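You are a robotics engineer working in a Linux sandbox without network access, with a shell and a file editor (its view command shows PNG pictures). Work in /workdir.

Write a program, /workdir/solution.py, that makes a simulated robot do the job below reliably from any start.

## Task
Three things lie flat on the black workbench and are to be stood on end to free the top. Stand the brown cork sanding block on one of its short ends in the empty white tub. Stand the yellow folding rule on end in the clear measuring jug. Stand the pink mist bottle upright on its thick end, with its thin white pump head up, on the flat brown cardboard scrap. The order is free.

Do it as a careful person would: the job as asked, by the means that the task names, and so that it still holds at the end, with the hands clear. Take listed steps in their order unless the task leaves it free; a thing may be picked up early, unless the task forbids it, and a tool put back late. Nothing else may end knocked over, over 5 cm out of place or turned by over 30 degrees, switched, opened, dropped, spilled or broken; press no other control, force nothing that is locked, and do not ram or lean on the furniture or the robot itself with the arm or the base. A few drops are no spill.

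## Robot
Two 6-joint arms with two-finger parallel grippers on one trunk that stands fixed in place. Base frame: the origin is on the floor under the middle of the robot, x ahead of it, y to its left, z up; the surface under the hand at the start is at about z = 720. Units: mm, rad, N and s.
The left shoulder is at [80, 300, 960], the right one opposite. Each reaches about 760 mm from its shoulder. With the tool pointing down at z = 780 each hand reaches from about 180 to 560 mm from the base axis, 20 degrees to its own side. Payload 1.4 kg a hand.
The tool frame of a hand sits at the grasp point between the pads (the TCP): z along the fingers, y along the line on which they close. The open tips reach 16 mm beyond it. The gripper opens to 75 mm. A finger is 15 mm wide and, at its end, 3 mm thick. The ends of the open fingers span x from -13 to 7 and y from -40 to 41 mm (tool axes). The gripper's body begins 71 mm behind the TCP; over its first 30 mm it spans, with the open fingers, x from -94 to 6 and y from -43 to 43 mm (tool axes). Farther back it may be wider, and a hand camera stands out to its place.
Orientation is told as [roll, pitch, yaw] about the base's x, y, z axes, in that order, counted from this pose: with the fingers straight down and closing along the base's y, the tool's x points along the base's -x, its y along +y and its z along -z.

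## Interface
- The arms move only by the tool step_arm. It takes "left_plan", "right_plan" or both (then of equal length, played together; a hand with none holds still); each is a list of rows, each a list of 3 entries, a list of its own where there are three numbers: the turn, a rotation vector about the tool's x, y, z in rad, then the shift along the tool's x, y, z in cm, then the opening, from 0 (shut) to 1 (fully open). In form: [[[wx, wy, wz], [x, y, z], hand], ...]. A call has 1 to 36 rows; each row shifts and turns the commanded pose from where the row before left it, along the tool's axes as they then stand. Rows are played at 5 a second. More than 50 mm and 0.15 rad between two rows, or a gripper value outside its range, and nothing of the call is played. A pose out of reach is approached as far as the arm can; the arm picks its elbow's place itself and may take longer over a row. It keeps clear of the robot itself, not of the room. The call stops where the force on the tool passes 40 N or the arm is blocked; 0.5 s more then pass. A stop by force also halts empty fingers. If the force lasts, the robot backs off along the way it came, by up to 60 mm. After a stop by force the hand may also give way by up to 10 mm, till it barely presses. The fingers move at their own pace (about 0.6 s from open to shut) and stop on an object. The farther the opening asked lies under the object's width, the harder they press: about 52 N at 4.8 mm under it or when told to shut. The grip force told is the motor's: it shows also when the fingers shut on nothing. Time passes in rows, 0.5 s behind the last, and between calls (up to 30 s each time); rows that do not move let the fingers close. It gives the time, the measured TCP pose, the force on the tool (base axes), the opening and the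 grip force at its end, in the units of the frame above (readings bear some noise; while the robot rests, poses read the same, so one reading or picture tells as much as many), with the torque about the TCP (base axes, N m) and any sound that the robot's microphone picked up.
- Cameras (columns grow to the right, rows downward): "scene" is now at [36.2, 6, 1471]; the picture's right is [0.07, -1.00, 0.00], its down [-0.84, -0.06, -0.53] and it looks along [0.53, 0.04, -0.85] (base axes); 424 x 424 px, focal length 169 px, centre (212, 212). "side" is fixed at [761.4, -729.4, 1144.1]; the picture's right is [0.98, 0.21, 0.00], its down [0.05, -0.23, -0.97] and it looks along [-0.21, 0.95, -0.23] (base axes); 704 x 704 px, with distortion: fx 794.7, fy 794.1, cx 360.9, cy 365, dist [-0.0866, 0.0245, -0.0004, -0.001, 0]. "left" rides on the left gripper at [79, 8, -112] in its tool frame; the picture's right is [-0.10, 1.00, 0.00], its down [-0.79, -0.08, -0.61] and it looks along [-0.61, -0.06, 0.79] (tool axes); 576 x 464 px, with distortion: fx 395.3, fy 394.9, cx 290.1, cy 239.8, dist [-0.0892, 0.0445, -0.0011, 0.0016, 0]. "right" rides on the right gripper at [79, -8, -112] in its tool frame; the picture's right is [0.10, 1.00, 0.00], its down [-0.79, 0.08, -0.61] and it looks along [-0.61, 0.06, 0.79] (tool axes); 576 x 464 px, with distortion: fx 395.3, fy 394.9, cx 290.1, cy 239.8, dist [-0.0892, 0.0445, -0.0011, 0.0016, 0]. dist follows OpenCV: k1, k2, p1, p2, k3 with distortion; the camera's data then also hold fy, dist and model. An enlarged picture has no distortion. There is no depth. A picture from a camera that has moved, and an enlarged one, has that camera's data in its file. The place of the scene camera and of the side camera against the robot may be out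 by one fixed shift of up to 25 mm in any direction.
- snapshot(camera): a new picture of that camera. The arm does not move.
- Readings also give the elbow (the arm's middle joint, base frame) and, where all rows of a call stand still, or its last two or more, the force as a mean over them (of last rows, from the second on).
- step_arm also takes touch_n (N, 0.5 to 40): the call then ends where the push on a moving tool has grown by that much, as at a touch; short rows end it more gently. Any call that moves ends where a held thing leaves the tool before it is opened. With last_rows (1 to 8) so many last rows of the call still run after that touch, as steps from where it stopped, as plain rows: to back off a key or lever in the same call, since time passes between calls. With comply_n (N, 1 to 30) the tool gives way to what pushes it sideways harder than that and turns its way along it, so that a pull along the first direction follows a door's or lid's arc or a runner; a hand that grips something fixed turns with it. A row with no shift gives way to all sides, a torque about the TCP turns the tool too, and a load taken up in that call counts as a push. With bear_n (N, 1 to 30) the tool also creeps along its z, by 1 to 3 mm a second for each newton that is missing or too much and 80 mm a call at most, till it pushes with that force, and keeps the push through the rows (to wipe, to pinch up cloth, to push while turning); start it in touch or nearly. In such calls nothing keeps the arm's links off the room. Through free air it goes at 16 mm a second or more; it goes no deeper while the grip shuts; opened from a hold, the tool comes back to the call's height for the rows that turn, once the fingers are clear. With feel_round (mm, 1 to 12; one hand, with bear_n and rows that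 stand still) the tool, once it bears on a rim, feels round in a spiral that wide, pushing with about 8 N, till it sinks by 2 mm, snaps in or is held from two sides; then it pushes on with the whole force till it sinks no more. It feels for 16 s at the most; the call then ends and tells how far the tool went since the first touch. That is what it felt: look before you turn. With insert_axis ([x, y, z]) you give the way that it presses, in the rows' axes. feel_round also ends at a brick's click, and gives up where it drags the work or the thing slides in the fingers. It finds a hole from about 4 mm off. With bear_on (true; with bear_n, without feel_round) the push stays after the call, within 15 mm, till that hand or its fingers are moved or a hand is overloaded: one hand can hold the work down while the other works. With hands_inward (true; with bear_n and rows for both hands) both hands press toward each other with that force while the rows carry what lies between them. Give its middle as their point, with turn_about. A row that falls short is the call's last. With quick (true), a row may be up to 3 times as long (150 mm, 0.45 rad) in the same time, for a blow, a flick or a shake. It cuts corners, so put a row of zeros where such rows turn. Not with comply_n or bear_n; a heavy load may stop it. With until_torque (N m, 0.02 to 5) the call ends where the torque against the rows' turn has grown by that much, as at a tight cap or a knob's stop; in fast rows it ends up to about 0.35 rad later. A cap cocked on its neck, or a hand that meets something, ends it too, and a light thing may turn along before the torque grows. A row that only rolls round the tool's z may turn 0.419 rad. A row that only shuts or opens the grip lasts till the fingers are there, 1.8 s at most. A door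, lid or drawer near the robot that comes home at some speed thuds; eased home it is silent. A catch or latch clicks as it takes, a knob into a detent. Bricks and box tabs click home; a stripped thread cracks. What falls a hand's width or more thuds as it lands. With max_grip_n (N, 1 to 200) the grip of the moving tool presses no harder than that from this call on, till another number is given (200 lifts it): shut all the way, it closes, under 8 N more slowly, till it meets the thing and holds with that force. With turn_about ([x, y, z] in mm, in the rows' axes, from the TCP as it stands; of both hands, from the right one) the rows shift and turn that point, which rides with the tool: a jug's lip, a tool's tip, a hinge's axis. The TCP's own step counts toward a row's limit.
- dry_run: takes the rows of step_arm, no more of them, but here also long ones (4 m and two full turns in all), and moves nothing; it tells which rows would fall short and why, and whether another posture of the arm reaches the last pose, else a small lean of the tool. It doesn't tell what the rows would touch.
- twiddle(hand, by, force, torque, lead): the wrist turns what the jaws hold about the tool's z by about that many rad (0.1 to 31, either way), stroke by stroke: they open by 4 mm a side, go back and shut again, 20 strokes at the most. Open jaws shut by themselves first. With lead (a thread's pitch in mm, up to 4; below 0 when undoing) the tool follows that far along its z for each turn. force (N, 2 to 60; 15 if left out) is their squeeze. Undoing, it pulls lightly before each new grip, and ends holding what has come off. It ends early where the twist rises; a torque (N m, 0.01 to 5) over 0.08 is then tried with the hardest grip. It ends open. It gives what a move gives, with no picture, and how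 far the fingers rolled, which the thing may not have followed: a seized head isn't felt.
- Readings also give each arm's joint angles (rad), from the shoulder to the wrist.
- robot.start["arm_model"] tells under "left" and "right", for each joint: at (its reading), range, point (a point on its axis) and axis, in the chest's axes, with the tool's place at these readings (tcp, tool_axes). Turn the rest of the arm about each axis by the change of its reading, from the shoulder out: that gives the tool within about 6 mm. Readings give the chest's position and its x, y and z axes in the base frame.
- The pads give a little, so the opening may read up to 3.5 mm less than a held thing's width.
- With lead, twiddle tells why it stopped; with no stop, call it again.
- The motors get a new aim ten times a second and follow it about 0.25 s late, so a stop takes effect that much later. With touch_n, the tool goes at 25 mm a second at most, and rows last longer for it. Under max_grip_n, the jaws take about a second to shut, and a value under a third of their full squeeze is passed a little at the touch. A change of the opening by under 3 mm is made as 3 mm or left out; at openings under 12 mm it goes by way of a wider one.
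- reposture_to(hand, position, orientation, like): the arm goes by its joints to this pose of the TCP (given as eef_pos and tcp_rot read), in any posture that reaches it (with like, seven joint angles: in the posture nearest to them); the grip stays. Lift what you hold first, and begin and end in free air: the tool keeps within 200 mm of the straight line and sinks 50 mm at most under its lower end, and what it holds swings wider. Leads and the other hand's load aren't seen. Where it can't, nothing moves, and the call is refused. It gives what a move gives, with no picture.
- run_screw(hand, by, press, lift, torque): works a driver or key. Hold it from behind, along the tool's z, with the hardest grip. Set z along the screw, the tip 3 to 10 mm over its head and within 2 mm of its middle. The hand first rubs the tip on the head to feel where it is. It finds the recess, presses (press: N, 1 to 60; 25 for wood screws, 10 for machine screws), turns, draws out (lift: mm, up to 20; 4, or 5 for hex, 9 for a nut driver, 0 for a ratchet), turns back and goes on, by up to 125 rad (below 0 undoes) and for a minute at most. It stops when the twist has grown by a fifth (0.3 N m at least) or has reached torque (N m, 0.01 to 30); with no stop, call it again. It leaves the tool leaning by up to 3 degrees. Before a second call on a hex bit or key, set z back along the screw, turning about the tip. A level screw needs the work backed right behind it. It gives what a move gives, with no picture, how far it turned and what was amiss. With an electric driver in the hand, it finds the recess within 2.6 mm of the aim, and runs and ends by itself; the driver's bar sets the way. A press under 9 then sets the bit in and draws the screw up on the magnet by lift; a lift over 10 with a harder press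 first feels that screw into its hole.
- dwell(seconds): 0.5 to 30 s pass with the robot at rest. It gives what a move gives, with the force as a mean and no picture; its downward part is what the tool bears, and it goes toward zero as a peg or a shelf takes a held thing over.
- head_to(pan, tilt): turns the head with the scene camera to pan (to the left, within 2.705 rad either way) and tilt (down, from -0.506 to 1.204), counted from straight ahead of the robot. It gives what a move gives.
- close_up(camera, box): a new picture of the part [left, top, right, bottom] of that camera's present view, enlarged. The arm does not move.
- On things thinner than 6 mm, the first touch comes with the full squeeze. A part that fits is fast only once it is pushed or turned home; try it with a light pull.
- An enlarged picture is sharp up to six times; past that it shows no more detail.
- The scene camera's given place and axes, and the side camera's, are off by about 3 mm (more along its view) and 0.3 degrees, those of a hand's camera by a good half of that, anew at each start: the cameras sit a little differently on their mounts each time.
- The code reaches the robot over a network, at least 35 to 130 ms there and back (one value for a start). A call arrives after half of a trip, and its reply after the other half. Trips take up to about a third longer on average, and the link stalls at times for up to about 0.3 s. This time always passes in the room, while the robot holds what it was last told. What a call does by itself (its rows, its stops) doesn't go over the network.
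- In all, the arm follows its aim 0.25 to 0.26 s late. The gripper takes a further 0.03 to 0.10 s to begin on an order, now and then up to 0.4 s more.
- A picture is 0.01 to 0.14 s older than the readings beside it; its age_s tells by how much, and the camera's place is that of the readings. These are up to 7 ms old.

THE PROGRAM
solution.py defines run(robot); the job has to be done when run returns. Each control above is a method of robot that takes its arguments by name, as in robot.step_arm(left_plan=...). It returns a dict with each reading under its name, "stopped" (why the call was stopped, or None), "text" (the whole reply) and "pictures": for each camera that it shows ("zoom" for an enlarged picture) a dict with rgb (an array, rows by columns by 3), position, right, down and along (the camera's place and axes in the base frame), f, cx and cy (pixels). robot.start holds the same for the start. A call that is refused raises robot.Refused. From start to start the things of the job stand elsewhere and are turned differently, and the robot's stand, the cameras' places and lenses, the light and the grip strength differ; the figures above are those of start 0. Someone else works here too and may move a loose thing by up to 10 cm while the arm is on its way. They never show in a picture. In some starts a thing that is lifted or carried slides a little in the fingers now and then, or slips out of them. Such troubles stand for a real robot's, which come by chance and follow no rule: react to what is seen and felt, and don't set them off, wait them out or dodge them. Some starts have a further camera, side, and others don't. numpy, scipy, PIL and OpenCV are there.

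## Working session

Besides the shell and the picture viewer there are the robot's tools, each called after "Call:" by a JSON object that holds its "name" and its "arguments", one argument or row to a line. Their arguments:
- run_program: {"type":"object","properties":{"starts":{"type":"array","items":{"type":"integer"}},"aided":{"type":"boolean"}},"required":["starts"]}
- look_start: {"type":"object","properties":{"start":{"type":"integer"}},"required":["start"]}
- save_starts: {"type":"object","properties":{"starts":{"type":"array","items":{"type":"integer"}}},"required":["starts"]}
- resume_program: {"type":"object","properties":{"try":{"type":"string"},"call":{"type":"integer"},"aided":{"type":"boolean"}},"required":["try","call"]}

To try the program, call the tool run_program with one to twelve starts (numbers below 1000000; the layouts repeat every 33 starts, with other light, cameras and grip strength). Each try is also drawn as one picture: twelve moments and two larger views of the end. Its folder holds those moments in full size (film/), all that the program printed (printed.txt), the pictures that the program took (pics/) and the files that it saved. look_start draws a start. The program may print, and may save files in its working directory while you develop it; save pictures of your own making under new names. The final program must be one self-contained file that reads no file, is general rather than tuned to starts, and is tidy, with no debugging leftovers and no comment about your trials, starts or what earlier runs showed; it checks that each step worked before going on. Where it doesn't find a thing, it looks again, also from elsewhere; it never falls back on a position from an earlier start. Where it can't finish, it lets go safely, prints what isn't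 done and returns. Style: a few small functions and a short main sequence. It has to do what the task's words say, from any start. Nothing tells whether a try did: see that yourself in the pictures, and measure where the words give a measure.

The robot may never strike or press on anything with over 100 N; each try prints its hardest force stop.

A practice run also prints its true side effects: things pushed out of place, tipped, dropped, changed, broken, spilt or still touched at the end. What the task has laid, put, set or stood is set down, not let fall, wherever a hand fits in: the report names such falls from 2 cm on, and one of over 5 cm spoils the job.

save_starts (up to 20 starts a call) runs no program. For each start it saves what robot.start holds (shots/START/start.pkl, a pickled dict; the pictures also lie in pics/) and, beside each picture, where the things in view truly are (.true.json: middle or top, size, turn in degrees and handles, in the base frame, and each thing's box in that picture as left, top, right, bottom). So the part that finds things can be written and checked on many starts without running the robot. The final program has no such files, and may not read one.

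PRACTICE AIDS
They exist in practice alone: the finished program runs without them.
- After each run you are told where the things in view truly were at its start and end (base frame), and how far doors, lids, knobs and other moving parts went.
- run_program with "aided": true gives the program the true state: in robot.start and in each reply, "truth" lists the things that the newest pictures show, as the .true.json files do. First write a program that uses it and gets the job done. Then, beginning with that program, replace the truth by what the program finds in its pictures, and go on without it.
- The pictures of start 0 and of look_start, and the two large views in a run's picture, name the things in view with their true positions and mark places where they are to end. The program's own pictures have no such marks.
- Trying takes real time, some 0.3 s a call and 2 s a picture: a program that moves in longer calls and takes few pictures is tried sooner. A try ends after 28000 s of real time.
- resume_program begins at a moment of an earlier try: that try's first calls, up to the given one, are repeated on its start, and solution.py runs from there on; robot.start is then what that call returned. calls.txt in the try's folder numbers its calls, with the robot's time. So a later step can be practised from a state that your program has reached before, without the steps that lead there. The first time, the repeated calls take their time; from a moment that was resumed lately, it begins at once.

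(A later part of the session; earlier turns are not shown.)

```bash
cd /workdir && cat src/e_cell.py src/f_steps.py
```

```text
# ---------------------------------------------------------------- the robot

READY = rad([0, 95, 95, 70, 0, 0])
PARKED = rad([50, 102, 103, 70, 0, 0])
LOOKOUTS = rad([[-30, 85, 85, 80, 0, 0], [-25, 74, 85, 70, 10, 50]])
STRIPS = ((-330, 200), (130, 620))  # the spans in y of the two pictures that cover the bench
WORK_AREA = (200, 900, -420, 620)


def mirrored(hand, joints):
    """A posture of the left arm, for either arm."""
    return joints * [SIDE[hand], 1, 1, 1, SIDE[hand], SIDE[hand]]


def joint_readings(reply, hand):
    tool = shift(*reply[hand + '_eef_pos'])
    tool[:3, :3] = Rotation.from_euler('xyz', reply[hand + '_tcp_rot']).as_matrix() * [-1, 1, -1]
    return Arm(hand).solve(tool)


def tool_steps(hand, path):
    tools = Arm(hand).tool(np.array(path))
    return np.array([difference(a, b) for a, b in zip(tools, tools[1:])])


def paced(hand, path, stride):
    """Joint values for each row along a path, with a soft start and end."""
    path = np.vstack([path[0], *(np.linspace(a, b, 9)[1:] for a, b in zip(path, path[1:]))])
    shifts, turns = np.linalg.norm(tool_steps(hand, path).reshape(-1, 2, 3), axis=2).T
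    way = np.r_[0, np.cumsum(np.maximum(shifts, 330 * turns))]
    count = int(way[-1] / stride) + (4 if way[-1] > 20 else 2)
    speed = np.minimum(np.minimum(np.arange(count), np.arange(count)[::-1]) + 1, 3.5)
    return np.stack([np.interp(np.cumsum(speed) / speed.sum() * way[-1], way, column) for column in path.T], -1)


class Cell:
    """The robot, and the model kept in step with it."""

    def __init__(self, robot):
        self.robot, self.overview, self.gains = robot, robot.start['pictures']['scene'], {}
        self.model = Model({hand: joint_readings(robot.start, hand) for hand in SIDE})
        self.widths = {hand: robot.start[hand + '_width'] for hand in SIDE}
        self.openings = dict.fromkeys(SIDE, FULL_OPENING)  # as last commanded
        self.targets = dict(self.model.joints)  # where the joints were last meant to go
        self.aims = dict(self.model.joints)  # what they were told: the targets plus lags and sags
        self.lags = dict.fromkeys(SIDE, 0.0)  # how far friction keeps the joints behind
        self.sags = dict.fromkeys(SIDE, 0.0)  # how far the load does
        self.picked_at = {}  # the tool's pose at its last grip
        for hand in SIDE:
            tool = Arm(hand).tool(self.model.joints[hand])
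            self.model.mounts[hand] = np.linalg.solve(tool, camera_pose(robot.start['pictures'][hand]))

    def note(self, reply):
        for hand in SIDE:
            joints = joint_readings(reply, hand)
            travel = np.linalg.norm(joints - self.model.joints[hand])
            self.model.belief.forget(hand + ' play', JOINT_PLAY, keep=np.exp(-travel / 2))
            self.model.joints[hand], self.widths[hand] = joints, reply[hand + '_width']

    def play(self, hand, steps):
        rows = [[step[3:].tolist(), (step[:3] / 10).tolist(), self.openings[hand] / FULL_OPENING] for step in steps]
        for first in range(0, len(rows), 36):
            try:
                reply = self.robot.step_arm(**{hand + '_plan': rows[first:first + 36]})
                self.note(reply)
            except self.robot.Refused as refusal:
                reply = {'stopped': f'refused: {refusal}'}
            if reply['stopped']:
                self.targets[hand] = self.aims[hand] = self.model.joints[hand]
                self.lags[hand] = self.sags[hand] = 0.0
                raise Setback(f'the {hand} arm did not get through ({reply["stopped"]})')

    def grip(self, hand, opening):
        if opening != self.openings[hand]:
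            self.openings[hand], self.sags[hand] = opening, 0.0
            self.play(hand, np.zeros((2, 6)))

    def follow(self, hand, path, stride=34, learn=0.5):
        """Move through these joint values, and put that share of the miss at the end down to the load."""
        start = self.targets[hand]
        targets, aims = paced(hand, [start, *path], stride), [self.aims[hand]]
        for target, change in zip(targets, np.diff(targets, axis=0, prepend=[start])):
            self.lags[hand] = np.clip(self.lags[hand] + FRICTION * change / rad(0.13), -FRICTION, FRICTION)
            aims.append(target + self.lags[hand] + self.sags[hand])
        self.play(hand, tool_steps(hand, aims))
        self.targets[hand], self.aims[hand] = targets[-1], aims[-1]
        self.sags[hand] = self.sags[hand] + learn * (targets[-1] - self.model.joints[hand])

    def ease_off(self, hand):
        self.targets[hand] = self.model.joints[hand]
        self.follow(hand, [self.targets[hand]], learn=0)

    def glide(self, hand, *tools, stride=14):
        """Move through these tool poses; gives what is missing to the last one, in the tool's axes."""
        self.follow(hand, self.model.arm(hand).solve(np.array(tools)), stride)
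        return difference(self.model.tool(hand), tools[-1])

    def travel(self, hand, end):
        for joints in route(self.model, hand, end, self.widths[hand]):
            self.follow(hand, [joints], 34 if self.openings[hand] else 28)

    def park(self, hand):
        if np.abs(self.model.joints[hand] - mirrored(hand, PARKED)).max() > 0.1:
            self.travel(hand, mirrored(hand, PARKED))

    def view(self, camera, points=None):
        """A new picture from a hand, or an enlarged one of these points from the head."""
        if camera == 'scene':
            overview = View(camera, self.overview, 1, {}, {})
            pixels = overview.project(self.model.camera(overview), np.array(points, float))
            half = np.clip(np.ptp(pixels, axis=0).max() / 2, 36, min(overview.shape) / 2)
            middle = np.clip((pixels.min(0) + pixels.max(0)) / 2, half, np.array(overview.shape[::-1]) - half)
            box = [int(round(value)) for value in (*(middle - half), *(middle + half))]
            picture = self.robot.close_up(camera=camera, box=box)['pictures']['zoom']
        else:
            picture = self.robot.snapshot(camera=camera)['pictures'][camera]
        if camera not in self.gains:
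            self.gains[camera] = colour_gains(camera, picture['rgb'])
        return View(camera, picture, self.gains[camera], dict(self.model.joints), dict(self.widths))

    def view_of(self, name):
        return self.view('scene', apply(self.model.pose(name), 1.5 * self.model.things[name].corners))

    def bench_views(self):
        return [self.view('scene', [(x, y, z) for x, z in ((240, BENCH), (880, BENCH + 160)) for y in strip])
                for strip in STRIPS]


# ---------------------------------------------------------------- looking

def track_all(model, views):
    """Follow up the things that rest on the bench; tells for each 'seen', 'moved' or None."""
    news = {}
    for name in [name for name, thing in model.things.items() if not (thing.holder or model.stands(name))]:
        centre = model.pose(name)[None, :3, 3]
        off_centre = [np.abs(view.project(model.camera(view), centre) - view.shape[0] / 2).max() for view in views]
        for index in np.argsort(off_centre):
            news[name] = news.get(name) or model.track(views[index], name)
    return news


def lying_guesses(model, views, name):
    """Where on the bench the thing may lie: on either long side, flat or propped up."""
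    for view in views:
        for thing in Thing(name).sides():
            score, *place = search(view, model.camera(view), model.hidden(view), thing, WORK_AREA)
            if score > 0.7:
                yield score - 1 - 0.15 * thing.rolled, thing.laid(*place), view
            if score > 0.55 and name in JOBS:
                yield score - 1.2 - 0.15 * thing.rolled, thing.laid(*place, TUMBLED), view


def standing_guesses(model, view, name):
    """The ways to stand or lean at the goal that best cover the thing's colour in a picture."""
    thing, goal, random = Thing(name), JOBS[name], np.random.default_rng(0)
    x, y, roll, pitch, yaw = random.uniform(-1, 1, (5, 20000))
    reach, lean = {'block': (25, 0.4), 'rule': (40, 0.5), 'bottle': (70, 0)}[name]
    poses = (shift(*model.pose(goal)[:2, 3], FLOOR) @ shift(reach * x, reach * y) @ turn(X, lean * roll)
             @ turn(Y, lean * pitch) @ turn(Z, yaw * np.pi / 2 + np.pi) @ turn(Y, np.pi / 2) @ shift(-thing.size[X] / 2))
    points = 0.9 * thing.corners[thing.corners[:, X] < (0 if name == 'block' else np.inf)]
    cover = np.nan_to_num(sample(view.likeness(name), view.project(model.camera(view), apply(poses, points)))).mean(1)
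    return [(0, thing.stood(poses[best]), view) for best in np.argsort(-cover)[:6] if cover[best] > 0.5]


def find(cell, views, name):
    """Search the bench and the thing's goal for a thing that is not where it was."""
    model, goal = cell.model, JOBS.get(name)
    model.things.pop(name, None)
    guesses = list(lying_guesses(model, views, name))
    if goal in model.things:
        view = cell.view('scene', model.pose(goal)[:3, 3] + np.stack(product([-110, 110], [-110, 110], [-20, 130]), -1))
        guesses += standing_guesses(model, view, name)
    return model.choose(guesses)


def survey(cell):
    """With the arms out of the way, see where all the things are and map the clutter."""
    model = cell.model
    for hand in SIDE:
        attempt(cell.park, hand)
    views = cell.bench_views()
    news = track_all(model, views)
    for name in NAMES:
        if not (news.get(name) or model.stands(name) and model.fit(cell.view_of(name), name)):
            find(cell, views, name)
    model.clutter = map_clutter(model, views)


def centre_camera(cell, hand):
    """Learn from the shut fingers where the hand's camera sits across the tool."""
    mount = cell.model.mounts[hand]
    cell.grip(hand, 0)
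    cell.model.mounts[hand] = shift(y=-find_slit(cell.view(hand), mount)) @ mount
    cell.grip(hand, FULL_OPENING)


def look_around(cell, hand):
    """Look over the bench with a hand: that shows the arm's joint offsets, and things that the head misses."""
    model, doubt = cell.model, 45
    for posture in LOOKOUTS:
        cell.travel(hand, mirrored(hand, posture))
        view, news = cell.view(hand), track_all(model, cell.bench_views())
        for name in sorted(filter(news.get, news), key=lambda name: np.linalg.norm(model.pose(name) - view.pose)):
            if model.track(view, name, doubt) == 'seen':
                doubt = 20
        for name in NAMES:
            if name not in model.things:
                find(cell, [view], name)
    cell.park(hand)


def is_held(cell, hand, name):
    return cell.openings[hand] == 0 and -6 < cell.widths[hand] - cell.model.things[name].size[Y] < 14


def look_at_load(cell, hand, name):
    """Make sure that the thing is still held, and see whether it has slid in the fingers."""
    if not is_held(cell, hand, name):
        raise Setback(f'the {name} is not in the fingers')
    thing, in_hand = cell.model.things[name], np.linalg.inv(cell.model.hold(name))
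    views = cell.view(hand), cell.view_of(name)
    cell.model.choose((merit, thing.placed(None, in_hand, spread, hand), *views)
                      for merit, spread in ((0.02, thing.spread), (0, np.maximum(thing.spread, SLIDING))))
    cell.model.things[name].spread = thing.spread


def is_done(model, name):
    """Whether the thing stands on its end, with its foot in or on its goal."""
    if not (model.stands(name) and JOBS[name] in model.things):
        return False
    pose, goal = model.pose(name), JOBS[name]
    foot = apply(np.linalg.inv(model.pose(goal)), model.things[name].foot(pose)[None])[0, :2]
    if goal in VESSELS:
        return np.linalg.norm(foot) < VESSELS[goal][0] and (name == 'rule' or abs(pose[Z, X]) > np.cos(rad(18)))
    return (np.abs(foot) < model.things[goal].size[:2] / 2 - 8).all() and -pose[Z, X] > np.cos(rad(18))


# ---------------------------------------------------------------- handling

def approach(cell, name):
    """Bring a hand above the thing, starting over whenever something has been moved meanwhile."""
    model = cell.model
    for _ in range(4):
        plan = plan_pick(model, name)
        for hand in set(SIDE) - {plan.hand}:
            cell.park(hand)
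        cell.grip(plan.hand, opening_for(model.things[name]))
        cell.travel(plan.hand, model.arm(plan.hand).solve(model.pose(name) @ plan.hold @ shift(z=-BACK_OFF)) + RAISE)
        view = cell.view(plan.hand)
        news = [*track_all(model, cell.bench_views()).values(), model.track(view, name)]
        if 'moved' not in news and pick_cost(model, plan.hand, name, model.pose(name) @ plan.hold[None])[0] < np.inf:
            return plan
    raise Setback(f'the hand found no place above the {name}')


def straddle(cell, name, plan):
    """Lower the open fingers on either side of the thing, lining them up before they pass its top."""
    model, hand = cell.model, plan.hand

    def go(back):
        return cell.glide(hand, model.pose(name) @ plan.hold @ shift(z=-back))

    go(BACK_OFF)
    if model.track(cell.view(hand), name) != 'seen':
        raise Setback(f'the {name} is not under the hand')
    for back in (38, 35, 32, 30):
        if abs(go(back)[Y]) < 1.2:
            break
    for back in (22, 12, 0):
        if go(back)[Z] > 6:
            raise Setback(f'the fingers do not get down beside the {name}')
    view = cell.view(hand)
    if not model.fit(view, name) and model.track(view, name) == 'moved':
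        raise Setback(f'the {name} has been moved')


def pick(cell, name, plan):
    model, hand = cell.model, plan.hand
    straddle(cell, name, plan)
    cell.grip(hand, 0)
    cell.picked_at[hand] = model.tool(hand)
    model.take_up(name, hand, cell.widths[hand], IN_HAND if plan.direct else ASKEW)
    lifted = model.arm(hand).solve(shift(z=25) @ model.tool(hand))
    cell.follow(hand, [lifted, lifted + RAISE / 2], 14)
    look_at_load(cell, hand, name)


def carry(cell, hand, name, ways):
    """Bring the held thing above its place; gives the tool poses that lead down from there."""
    model = cell.model
    for attempt in range(5):
        (tools,), (cost,) = ways(model.hold(name)[None])
        away = np.abs(model.arm(hand).solve(tools[:, 0]) - model.joints[hand]).max(1)
        best = (cost + (3 * np.minimum(away, 0.2) if attempt else 0)).argmin()
        if cost[best] == np.inf:
            break
        if attempt and np.linalg.norm(difference(model.tool(hand), tools[best, 0]) * [1, 1, 1, 200, 200, 200]) < 18:
            return tools[best]
        cell.travel(hand, model.arm(hand).solve(tools[best, 0]))
        look_at_load(cell, hand, name)
        track_all(model, cell.bench_views())
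    raise Setback(f'there is no way to set the {name} down')


def descend(cell, hand, way):
    """Go down a way, and beyond it, in steps until the soft arm is held up."""
    model, end, heights = cell.model, way[-1, Z, 3], [np.inf, np.inf]
    way = np.array([*way, shift(z=-28) @ way[-1]])
    levels, joints = way[::-1, Z, 3] - end, model.arm(hand).solve(way[::-1])
    for level in [*np.linspace(levels[-1], 12, int(levels[-1] / 16) + 1), *range(8, -28, -4)]:
        target = [np.interp(level, levels, column) for column in joints.T]
        cell.follow(hand, [target], 14, learn=0.5 * (12 < level < levels[-1]))
        heights.append(model.tool(hand)[Z, 3] - end)
        if heights[-1] - level > (5 if heights[-3] - heights[-1] < 3.5 else 16):
            break
    cell.ease_off(hand)


def set_down(cell, hand, name, ways):
    """Carry the thing to its place and lower it till it rests there; go up again if the place has changed."""
    model = cell.model
    for _ in range(3):
        way = carry(cell, hand, name, ways)
        descend(cell, hand, way)
        landed = height_above_bench(carried(model.pose(name), model.things[name].balls())) < 18
        if landed and track_all(model, cell.bench_views()).get(JOBS[name]) != 'moved':
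            return
        cell.glide(hand, *(tool for tool in way[:0:-1] if tool[Z, 3] > model.tool(hand)[Z, 3]), way[0])
    raise Setback(f'the {name} does not come to rest')


def back_away(cell, hand):
    back = cell.model.arm(hand).solve(cell.model.tool(hand) @ shift(z=np.array([-20, -BACK_OFF])))
    cell.follow(hand, [*back, back[-1] + RAISE], 18)


def let_lie(cell, hand, name):
    thing, pose = cell.model.things[name], cell.model.pose(name)
    cell.model.put(thing.laid(*pose[:2, 3], heading(pose)))
    cell.grip(hand, opening_for(thing))
    back_away(cell, hand)


def stand(cell, hand, name):
    model = cell.model
    set_down(cell, hand, name, lambda holds: ways_to_stand(model, hand, name, holds))
    model.put(model.things[name].stood(model.pose(name)))
    cell.grip(hand, opening_for(model.things[name]))
    cell.glide(hand, withdrawn(model.tool(hand)), stride=10)


def lay(cell, hand, name):
    spots = handy_spots(cell.model, name, direct_grasps(cell.model, name))
    set_down(cell, hand, name, lambda holds: ways_to_lay(cell.model, hand, name, holds, spots))
    let_lie(cell, hand, name)


def put_back(cell, hand, name):
    """Return the held thing to where it was picked up."""
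    way = shift(z=np.array([60, 30, 0])) @ cell.picked_at[hand]
    cell.travel(hand, cell.model.arm(hand).solve(way[0]))
    descend(cell, hand, way)
    let_lie(cell, hand, name)


def free_hand(cell, hand):
    """After a setback: put back what the hand still holds, or draw it away from whatever it is at."""
    model = cell.model
    for name in held_by(model, hand):
        if is_held(cell, hand, name):
            return put_back(cell, hand, name)
        del model.things[name]
    if model.tool(hand)[Z, 3] < BENCH + 130:
        cell.grip(hand, max(cell.openings[hand], 30))
        back_away(cell, hand)
    cell.grip(hand, FULL_OPENING)


def advance(cell, name):
    """Pick the thing up and either stand it at its goal or lay it somewhere handier."""
    plan = approach(cell, name)
    pick(cell, name, plan)
    (stand if plan.direct else lay)(cell, plan.hand, name)


def take_stock(cell, thorough=False):
    """Survey the bench, and look for whatever is missing from elsewhere."""
    survey(cell)
    for hand in SIDE:
        if thorough or len(cell.model.things) < len(NAMES):
            attempt(look_around, cell, hand)


def run(robot):
    cell = Cell(robot)
    model, tries = cell.model, dict.fromkeys(JOBS, 0)
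    for hand in SIDE:
        attempt(centre_camera, cell, hand)
        attempt(cell.follow, hand, [READY, mirrored(hand, PARKED)])
    take_stock(cell, thorough=True)
    while open_jobs := [name for name in JOBS if not is_done(model, name) and tries[name] < 10]:
        name = min(open_jobs, key=lambda name: tries[name] // 5)
        tries[name] += 1
        if not (name in model.things and JOBS[name] in model.things):
            tries[name] += 4
        elif not attempt(advance, cell, name):
            for hand in SIDE:
                any(attempt(free_hand, cell, hand) for _ in range(3))
        take_stock(cell)
    for name in JOBS:
        if not is_done(model, name):
            print(f'Not done: the {name} does not stand at the {JOBS[name]}.')
```

```bash
cd /workdir && cat debug.py ed.py lg.py dv.py t_plan.py; ls runs shots | head -80
```

```text
# ======== development only
import functools, pickle, time, traceback, sys
np.set_printoptions(suppress=True, linewidth=200, precision=1)
TN = {'block':'sanding block','tub':'small tub','rule':'folding rule','jug':'measuring jug','bottle':'mist bottle','cardboard':'cardboard scrap'}
D = {'truth': {}, 'n': 0, 'pics': 0, 'views': [], 'moves': []}
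LOG = open('log.txt', 'w')
def log(*a): print('[%d p%d]' % (D['n'], D['pics']), *a, file=LOG, flush=True)
def wrap(owner, fname, after=None, before=None):
    f = owner[fname] if isinstance(owner, dict) else getattr(owner, fname)
    @functools.wraps(f)
    def g(*a, **k):
        if before: before(*a, **k)
        r = f(*a, **k)
        if after: after(r, *a, **k)
        return r
    if isinstance(owner, dict): owner[fname] = g
    else: setattr(owner, fname, g)
def terr(m, n):
    t = D['truth'].get(TN[n])
    if not t or n not in m.things: return ''
    P = m.pose(n); c = P[:3, 3] + {'jug': 15, 'bottle': -2}.get(n, 0) * P[:3, 0]
    return 'err %s tilt %s/%.0f' % (c - t['centre'], t.get('tilt'), np.degrees(np.arcsin(min(1, abs(P[2, 0])))))
def _note(reply, *a, **k):
    D['n'] += 1; self = D['cell']
    if 'left_force' in reply: D['reply'] = reply
    if reply.get('pictures'): D['pics'] += 1
    for t in reply.get('truth') or []:
        old = D['truth'].get(t['name'])
        if old and np.abs(np.array(old['centre']) - t['centre']).max() > 4 and not any(TN[n] == t['name'] and th.holder for n, th in self.model.things.items()) and t['name'] not in ('pump head', 'mist button', 'lid', 'wood chip'):
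            log('TRUTH', t['name'], old['centre'], '->', t['centre'], t.get('yaw'), t.get('tilt'))
        D['truth'][t['name']] = t
    txt = reply.get('text', '')
    for line in txt.split('\n'):
        if 'sound' in line or 'heard' in line: log('SOUND', line)
wrap(Cell, '__init__', lambda r, self, robot: D.update(cell=self))
class Spy:
    def __init__(self, robot): self.robot = robot
    def __getattr__(self, name):
        f = getattr(self.robot, name)
        if name in ('start', 'Refused'): return f
        def g(**k):
            r = f(**k); _note(r)
            if name == 'step_arm':
                c = D['cell']; m = c.model
                held = {n: (copy.deepcopy(t.rest), m.belief[n].copy()) for n, t in m.things.items() if t.holder}
                D['moves'].append((k, {a: b for a, b in r.items() if a not in ('pictures', 'truth')}, {h: m.arm(h).offset.copy() for h in SIDE}, held, {t['name']: t for t in r.get('truth') or [] if t['name'] in TN.values()}))
                if r['stopped']: log('STOPPED', r['stopped'])
            return r
        return g
def _view(v, self, *a, **k):
    D['views'].append((D['n'], v.camera, v.picture, dict(v.joints), dict(v.openings), copy.deepcopy(self.model.things), copy.deepcopy(self.model.belief), dict(self.gains), dict(D['truth']), dict(self.model.home), dict(self.model.mounts)))
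wrap(Cell, 'view', _view)
def _fit(r, self, view, name, *a, **k):
    if self.things[name].holder or self.stands(name) or (not r and self.quality) or self is not D['cell'].model and D['pics'] > 6: log('fit' if self is D['cell'].model else '  try', view.camera, name, 'ok' if r else 'NO', 'q%.2f s%.0f' % (self.quality, self.surprise), terr(self, name), self.belief[name] * [1, 1, 1, 57, 57, 57] if self.things[name].holder else 'rolled' * self.things[name].rolled)
wrap(Model, 'fit', _fit)
def _track(r, self, view, name, *a, **k):
    if r == 'moved' or (view.camera != 'scene' and not a): log('track', view.camera, name, r, 'q%.2f s%.0f' % (self.quality, self.surprise), terr(self, name))
wrap(Model, 'track', _track)
def _plan(p, m, n):
    H = p.hold; log('PLAN', n, p.hand, 'direct' if p.direct else 'fetch', 'a%d b%d u%d c%.2f' % (round(np.degrees(np.arcsin(H[0, 2] * np.sign(H[0, 0])))), round(np.degrees(np.arcsin(H[2, 1]))), H[0, 3], p.cost), m.pose(n)[:2, 3])
wrap(globals(), 'plan_pick', _plan)
wrap(Cell, 'glide', lambda r, self, hand, *a, **k: log('glide', hand, 'miss', r[:3], 'F', D['reply'][hand + '_force']))
def _follow(r, self, hand, path, *a, **k):
    if sys._getframe(2).f_code.co_name == 'descend': D.setdefault('steps', []).append((self.model.tool(hand) - self.model.arm(hand).tool(np.array(path[-1])))[:3, 3])
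wrap(Cell, 'follow', _follow)
def _descend(r, cell, hand, way):
    S = np.array(D.pop('steps')); n = held_by(cell.model, hand)[0]; r = height_above_bench(carried(cell.model.pose(n), cell.model.things[n].balls())) - 4 * cell.model.stands(n)
    log('descend %.1f' % r, 'lag z', S[:, 2], 'xy', np.hypot(S[:, 0], S[:, 1]).round().astype(int), 'F', D['reply'][hand + '_force'], terr(cell.model, n))
wrap(globals(), 'descend', _descend)
wrap(globals(), 'find', lambda r, c, v, n: log('find', n, r, terr(c.model, n)) if (not r or D['pics'] > 6) else None)
wrap(globals(), 'find_slit', lambda r, *a: log('slit %.1f' % r))
wrap(globals(), 'look_around', lambda r, c, h: log('calib', h, np.degrees(c.model.belief[h]), np.degrees(np.sqrt(np.diag(c.model.belief.prior([h])[2]))), terr(c.model, 'block')))
wrap(Model, 'take_up', lambda r, self, n, h, w, s: log('grip', n, 'width', w))
wrap(globals(), 'carry', lambda w, c, h, n, ways: log('carry end', w[-1][:3, 3], 'q', np.degrees(c.model.arm(h).solve(w[-1])).round(), 'fix', w[0][:3, 3] - c.model.tool(h)[:3, 3]))
wrap(Setback, '__init__', lambda r, self, msg: log('SETBACK', msg))
VERBOSE = True
_run = run
def run(robot):
    try: _run(Spy(robot))
    except Exception: traceback.print_exc(file=sys.stdout)
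    log('END', {n: (t['centre'], t.get('tilt')) for n, t in D['truth'].items() if n in TN.values()})
    pickle.dump(({a: b for a, b in robot.start.items() if a != 'pictures'}, D['moves']), open('moves.pkl', 'wb'))
    pickle.dump([v[:5] + ({n: t.__dict__ for n, t in v[5].items()}, v[6].__dict__) + v[7:] for v in D['views']], open('views.pkl', 'wb'))
def sub(f,a,b):
    f=f if '.' in f else __import__('glob').glob(f'src/{f}_*.py')[0]
    s=open(f).read(); assert s.count(a)==1,(f,a,s.count(a)); open(f,'w').write(s.replace(a,b))
def span(f,a,z,b):
    f=f if '.' in f else __import__('glob').glob(f'src/{f}_*.py')[0]
    s=open(f).read(); assert s.count(a)==1,(f,a,s.count(a)); i=s.index(a); j=s.index(z,i+1) if z else len(s); open(f,'w').write(s[:i]+b+s[j:])
# condensed log
import sys,re,glob
for f in sorted(sum((glob.glob(f'runs/{a}*/log.txt') for a in sys.argv[1:]),[])):
    print('=====',f.split('/')[1]); miss=[]
    for l in open(f):
        l=re.sub(r' +',' ',l.rstrip()).replace('[ ','[')
        if ' glide ' in l: miss.append(float(re.search(r'miss \[(.*?)\]',l).group(1).split()[1])); continue
        if ' try ' in l or 'slit' in l or 'calib' in l or 'carry end' in l: continue
        if ' track ' in l and ' seen ' in l and float(re.search(r'q([\d.]+)',l).group(1))>0.7: continue
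        if ' fit ' in l and ' ok ' in l: continue
        if ' grip ' in l: l+=' ymiss %s'%miss[-4:]
        if 'descend' in l: l=re.sub(r' xy .* F \[.*?\]','',l)
        if 'END' in l: l=l.replace('sanding ','').replace('small ','').replace('folding ','').replace('measuring ','').replace('mist ','').replace(' scrap','').replace('.0','').replace("'",'')
        print(l)
import sys,time,pickle,glob
exec(''.join(open(f).read() for f in sorted(glob.glob('src/[a-f]_*.py'))))
np.set_printoptions(suppress=True,linewidth=200,precision=1)
TN={'block':'sanding block','tub':'small tub','rule':'folding rule','jug':'measuring jug','bottle':'mist bottle','cardboard':'cardboard scrap'}
def load(run):
    return pickle.load(open(glob.glob(f'runs/{run}/views.pkl')[0],'rb'))
def state(rec):
    n,cam,pic,J,O,things,bel,gains,T,home,mounts=rec; m=Model(home); m.joints=dict(J); m.belief.__dict__.update(copy.deepcopy(bel)); m.mounts=dict(mounts)
    for k,d in things.items():
        t=Thing(k,d['rolled']); t.__dict__.update({a:copy.deepcopy(b) for a,b in d.items() if a in('anchor','rest','spread','holder')}); m.things[k]=t
    return m,View(cam,pic,gains[cam],J,O),T
def terr(m,T,n):
    t=T.get(TN[n])
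    if not t or n not in m.things: return ''
    P=m.pose(n); c=P[:3,3]+{'jug':15,'bottle':-2}.get(n,0)*P[:3,0]
    return 'err %s tilt %s/%.0f'%(c-t['centre'],t.get('tilt'),np.degrees(np.arcsin(min(1,abs(P[2,0])))))
def draw(m,v,im=None,col=(0,255,0)):
    im=v.picture['rgb'].copy() if im is None else im
    for n,t in m.things.items():
        uv=v.project(m.camera(v),apply(m.pose(n),t.corners)); uv=uv[np.isfinite(uv).all(1)]
        if len(uv)>3: cv2.polylines(im,[cv2.convexHull(((np.clip(uv,-9999,9999)-0.5)*16).astype(np.int32))],True,col,1,cv2.LINE_AA,4)
    return im
def sheet(ims,cols=3,size=(480,400)):
    out=[]
    for im in ims:
        k=min(size[0]/im.shape[1],size[1]/im.shape[0]); im=cv2.resize(im,None,fx=k,fy=k,interpolation=cv2.INTER_AREA)
        out.append(np.pad(im,((0,size[1]-im.shape[0]),(0,size[0]-im.shape[1]),(0,0))))
    cols=min(cols,len(out))
    while len(out)%cols: out.append(0*out[0])
    cv2.imwrite('m.png',np.vstack([np.hstack(out[k:k+cols]) for k in range(0,len(out),cols)])[:,:,::-1])
if __name__=='__main__':
    ims=[]
    for a in sys.argv[1:]:
        if '_' in a: V=load(a); continue
        m,v,T=state(V[int(a)-1])
        if v.camera!='scene' and v.camera not in m.mounts: im=v.picture['rgb'].copy()
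        else:
            im=draw(m,v); h=m.hidden(v,NAMES)
            cv2.drawContours(im,cv2.findContours(h.astype(np.uint8),cv2.RETR_LIST,cv2.CHAIN_APPROX_SIMPLE)[0],-1,(255,0,0),1)
        cv2.putText(im,a,(5,20),0,0.7,(255,255,255),2); ims.append(im)
    sheet(ims)
from t_find import *
from tab import truth
READY=rad([0,95,95,70,0,0]); PARK=lambda h:rad([50*SIDE[h],102,103,70,0,0])
def world(s):
    T=truth(s); m=Model(); m.joints={h:PARK(h) for h in SIDE}
    for n in NAMES:
        th=Thing(n); c,yaw=true(T,n); m.put(th,shift(*c,BENCH),turn(Z,yaw)@shift(z=th.size[2]/2),LYING)
    bx,by=T['mist bottle']['centre'][:2]
    x,y=np.meshgrid(np.arange(*MAP_X,MAP_STEP),np.arange(*MAP_Y,MAP_STEP),indexing='ij'); x=x-bx; y=y-by
    tall=((x>335)&(y>275)&(y<700))
    d=np.array([bx+280-36,by-226-6.]); d/=np.linalg.norm(d); u=(x-280)*d[0]+(y+226)*d[1]; w=-(x-280)*d[1]+(y+226)*d[0]
    tall|=np.hypot(np.minimum(u,0),w)<40
    low=tall|(np.hypot(x-105,y+176)<48)|((y<-215)&(x>50)&(x<210))
    m.clutter=[distance_transform_edt(~c)*MAP_STEP for c in(low,tall)]
    return m
def desc(m,n,p):
    H=p.hold; pitch=np.degrees(np.arcsin(H[0,2]*np.sign(H[0,0]))); return '%s%s a%d b%d u%d c%.2f'%(p.hand[0],'' if p.direct else '*',round(pitch),round(np.degrees(np.arcsin(H[2,1]))),H[0,3],p.cost)
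if __name__=='__main__':
 for s in ([int(a) for a in sys.argv[1:]] or range(33)):
    m=world(s); line='%2d'%s; t0=time.time()
    for n in JOBS:
        line+=' | '
        try:
          for k in range(3):
            p=plan_pick(m,n); h=p.hand; line+=desc(m,n,p); th=m.things[n]
            q=solve_arm(h,m.pose(n)@p.hold@shift(z=-BACK_OFF))+RAISE
            line+='v'*(len(route(m,h,q,75))-1)
            tool=shift(z=25)@m.pose(n)@p.hold; m.joints[h]=solve_arm(h,tool)+RAISE
            m.put(th,None,np.linalg.inv(p.hold),IN_HAND,h)
            tools,c=ways_to_stand(m,h,n,p.hold[None]) if p.direct else ways_to_lay(m,h,n,p.hold[None],handy_spots(m,n,direct_grasps(m,n)))
            way=tools[0,c[0].argmin()]; line+='(%.2f)'%c.min()
            line+='v'*(len(route(m,h,solve_arm(h,way[0]),40))-1)
            m.put(th,way[-1]@np.linalg.inv(p.hold),np.eye(4),LYING)
            m.joints[h]=solve_arm(h,withdrawn(way[-1]) if p.direct else way[-1]@shift(z=-BACK_OFF))
            line+='v'*(len(route(m,h,PARK(h),60))-1); m.joints[h]=PARK(h)
            if p.direct: break
            line+=' > '
        except Setback as e: line+=' !! %s'%e; m.joints={h:PARK(h) for h in SIDE}; m.things[n].holder and m.things.pop(n)
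    print(line,'%.0fs'%(time.time()-t0),flush=True)
runs:
003_start0
004_start0
005_start23
005_start4
006_start34
006_start39
006_start41
006_start43
006_start50
006_start51
006_start52
006_start54
006_start62
006_start64
007_start32
008_start32
009_start32
010_start32
010_start5
010_start9
011_start13
011_start17
011_start18
011_start20
011_start21
011_start22
011_start30
011_start6
012_start17
012_start5
012_start6
012_start9
013_start100
013_start103
014_start13
014_start18
014_start20
014_start21
014_start22
014_start30
015_start106
015_start107
015_start108
015_start13
015_start18
015_start30

shots:
0
1
10
11
12
13
14
15
16
17
18
19
2
20
21
22
23
24
25
26
27
28
29
3
30
31
32
4
5
6
7
```

```bash
cd /workdir && cat tab.py; sed -n 1,30p t_find.py
```

```text
import json,pickle,glob,numpy as np
def truth(s):
    T={}
    for f in sorted(glob.glob(f'shots/{s}/pics/*.true.json')):
        for t in json.load(open(f))['things']:
            T.setdefault(t['name'],t)
    return T
if __name__=='__main__':
  for s in range(33):
    d=pickle.load(open(f'shots/{s}/start.pkl','rb'))
    T=truth(s)
    print('---',s,[k for k in d if k in('scene','side','left','right')], d['left_eef_pos'],d['right_eef_pos'],d['head pan, tilt'],d['chest position'])
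    for n in ['sanding block','small tub','folding rule','measuring jug','mist bottle','pump head','mist button','cardboard scrap']:
        t=T.get(n)
        if t: print('  ',n,t['centre'],t.get('size'),t.get('yaw'),t.get('tilt'),t.get('foot_top_z'),t.get('handles',''))
        else: print('  ',n,'MISSING')
    print('   others:',[(n,t['centre']) for n,t in T.items() if n not in ['sanding block','small tub','folding rule','measuring jug','mist bottle','pump head','mist button','cardboard scrap']])
import sys,time,pickle,glob
exec(''.join(open(f).read() for f in sorted(glob.glob('src/[abcd]_*.py'))))
np.set_printoptions(suppress=True,linewidth=200)
TN={'block':'sanding block','tub':'small tub','rule':'folding rule','jug':'measuring jug','bottle':'mist bottle','cardboard':'cardboard scrap'}
def rpose(r,h):
    T=shift(*r[h+'_eef_pos']); T[:3,:3]=Rotation.from_euler('xyz',r[h+'_tcp_rot']).as_matrix()@np.diag([-1.,1,-1]); return T
def true(T,n):
    t=T[TN[n]]; yaw=rad(t['yaw']+(90 if n=='bottle' else 0)); c=np.array(t['centre'][:2])+{'jug':-15,'bottle':2}.get(n,0)*np.array([np.cos(yaw),np.sin(yaw)]); return c,yaw
def report(m,T):
    s=''
    for n in NAMES:
        if n in m.things:
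            P=m.pose(n); c,yaw=true(T,n); k=360 if n in('jug','bottle') else 180
            s+=' %s %s %s'%(n[:3],(P[:2,3]-c).round(1),'' if n=='tub' else round((np.degrees(np.arctan2(P[1,0],P[0,0])-yaw)+k/2)%k-k/2,1))
    return s
def draw(m,v):
    im=v.picture['rgb'].copy()
    for n,t in m.things.items():
        uv=v.project(m.camera(v),apply(m.pose(n),t.corners))
        if np.isfinite(uv).all(): cv2.polylines(im,[cv2.convexHull(((uv-0.5)*16).astype(np.int32))],True,(0,255,0),1,cv2.LINE_AA,4)
    return im
if __name__=='__main__':
 ims=[]
 for run in sorted(glob.glob('runs/00[56]_start*')):
    o=pickle.load(open(run+'/out.pkl','rb')); T=o['truth']; m=Model(); m.quality=m.surprise=0; t0=time.time()
    J={h:rad([55*SIDE[h],100,115,55,0,0]) for h in SIDE}; O={h:75 for h in SIDE}; m.joints=dict(J)
    g=colour_gains('scene',o['wide'][1]['rgb'])
    W=[View('scene',p,g,J,O) for p in o['wide']]; line=run[-7:]+' %s'%g.round(2)
    for n in NAMES:
        th=Thing(n); sc,x,y,yaw=max(search(v,m.camera(v),m.hidden(v),th,(230,900,-420,620)) for v in W)
```

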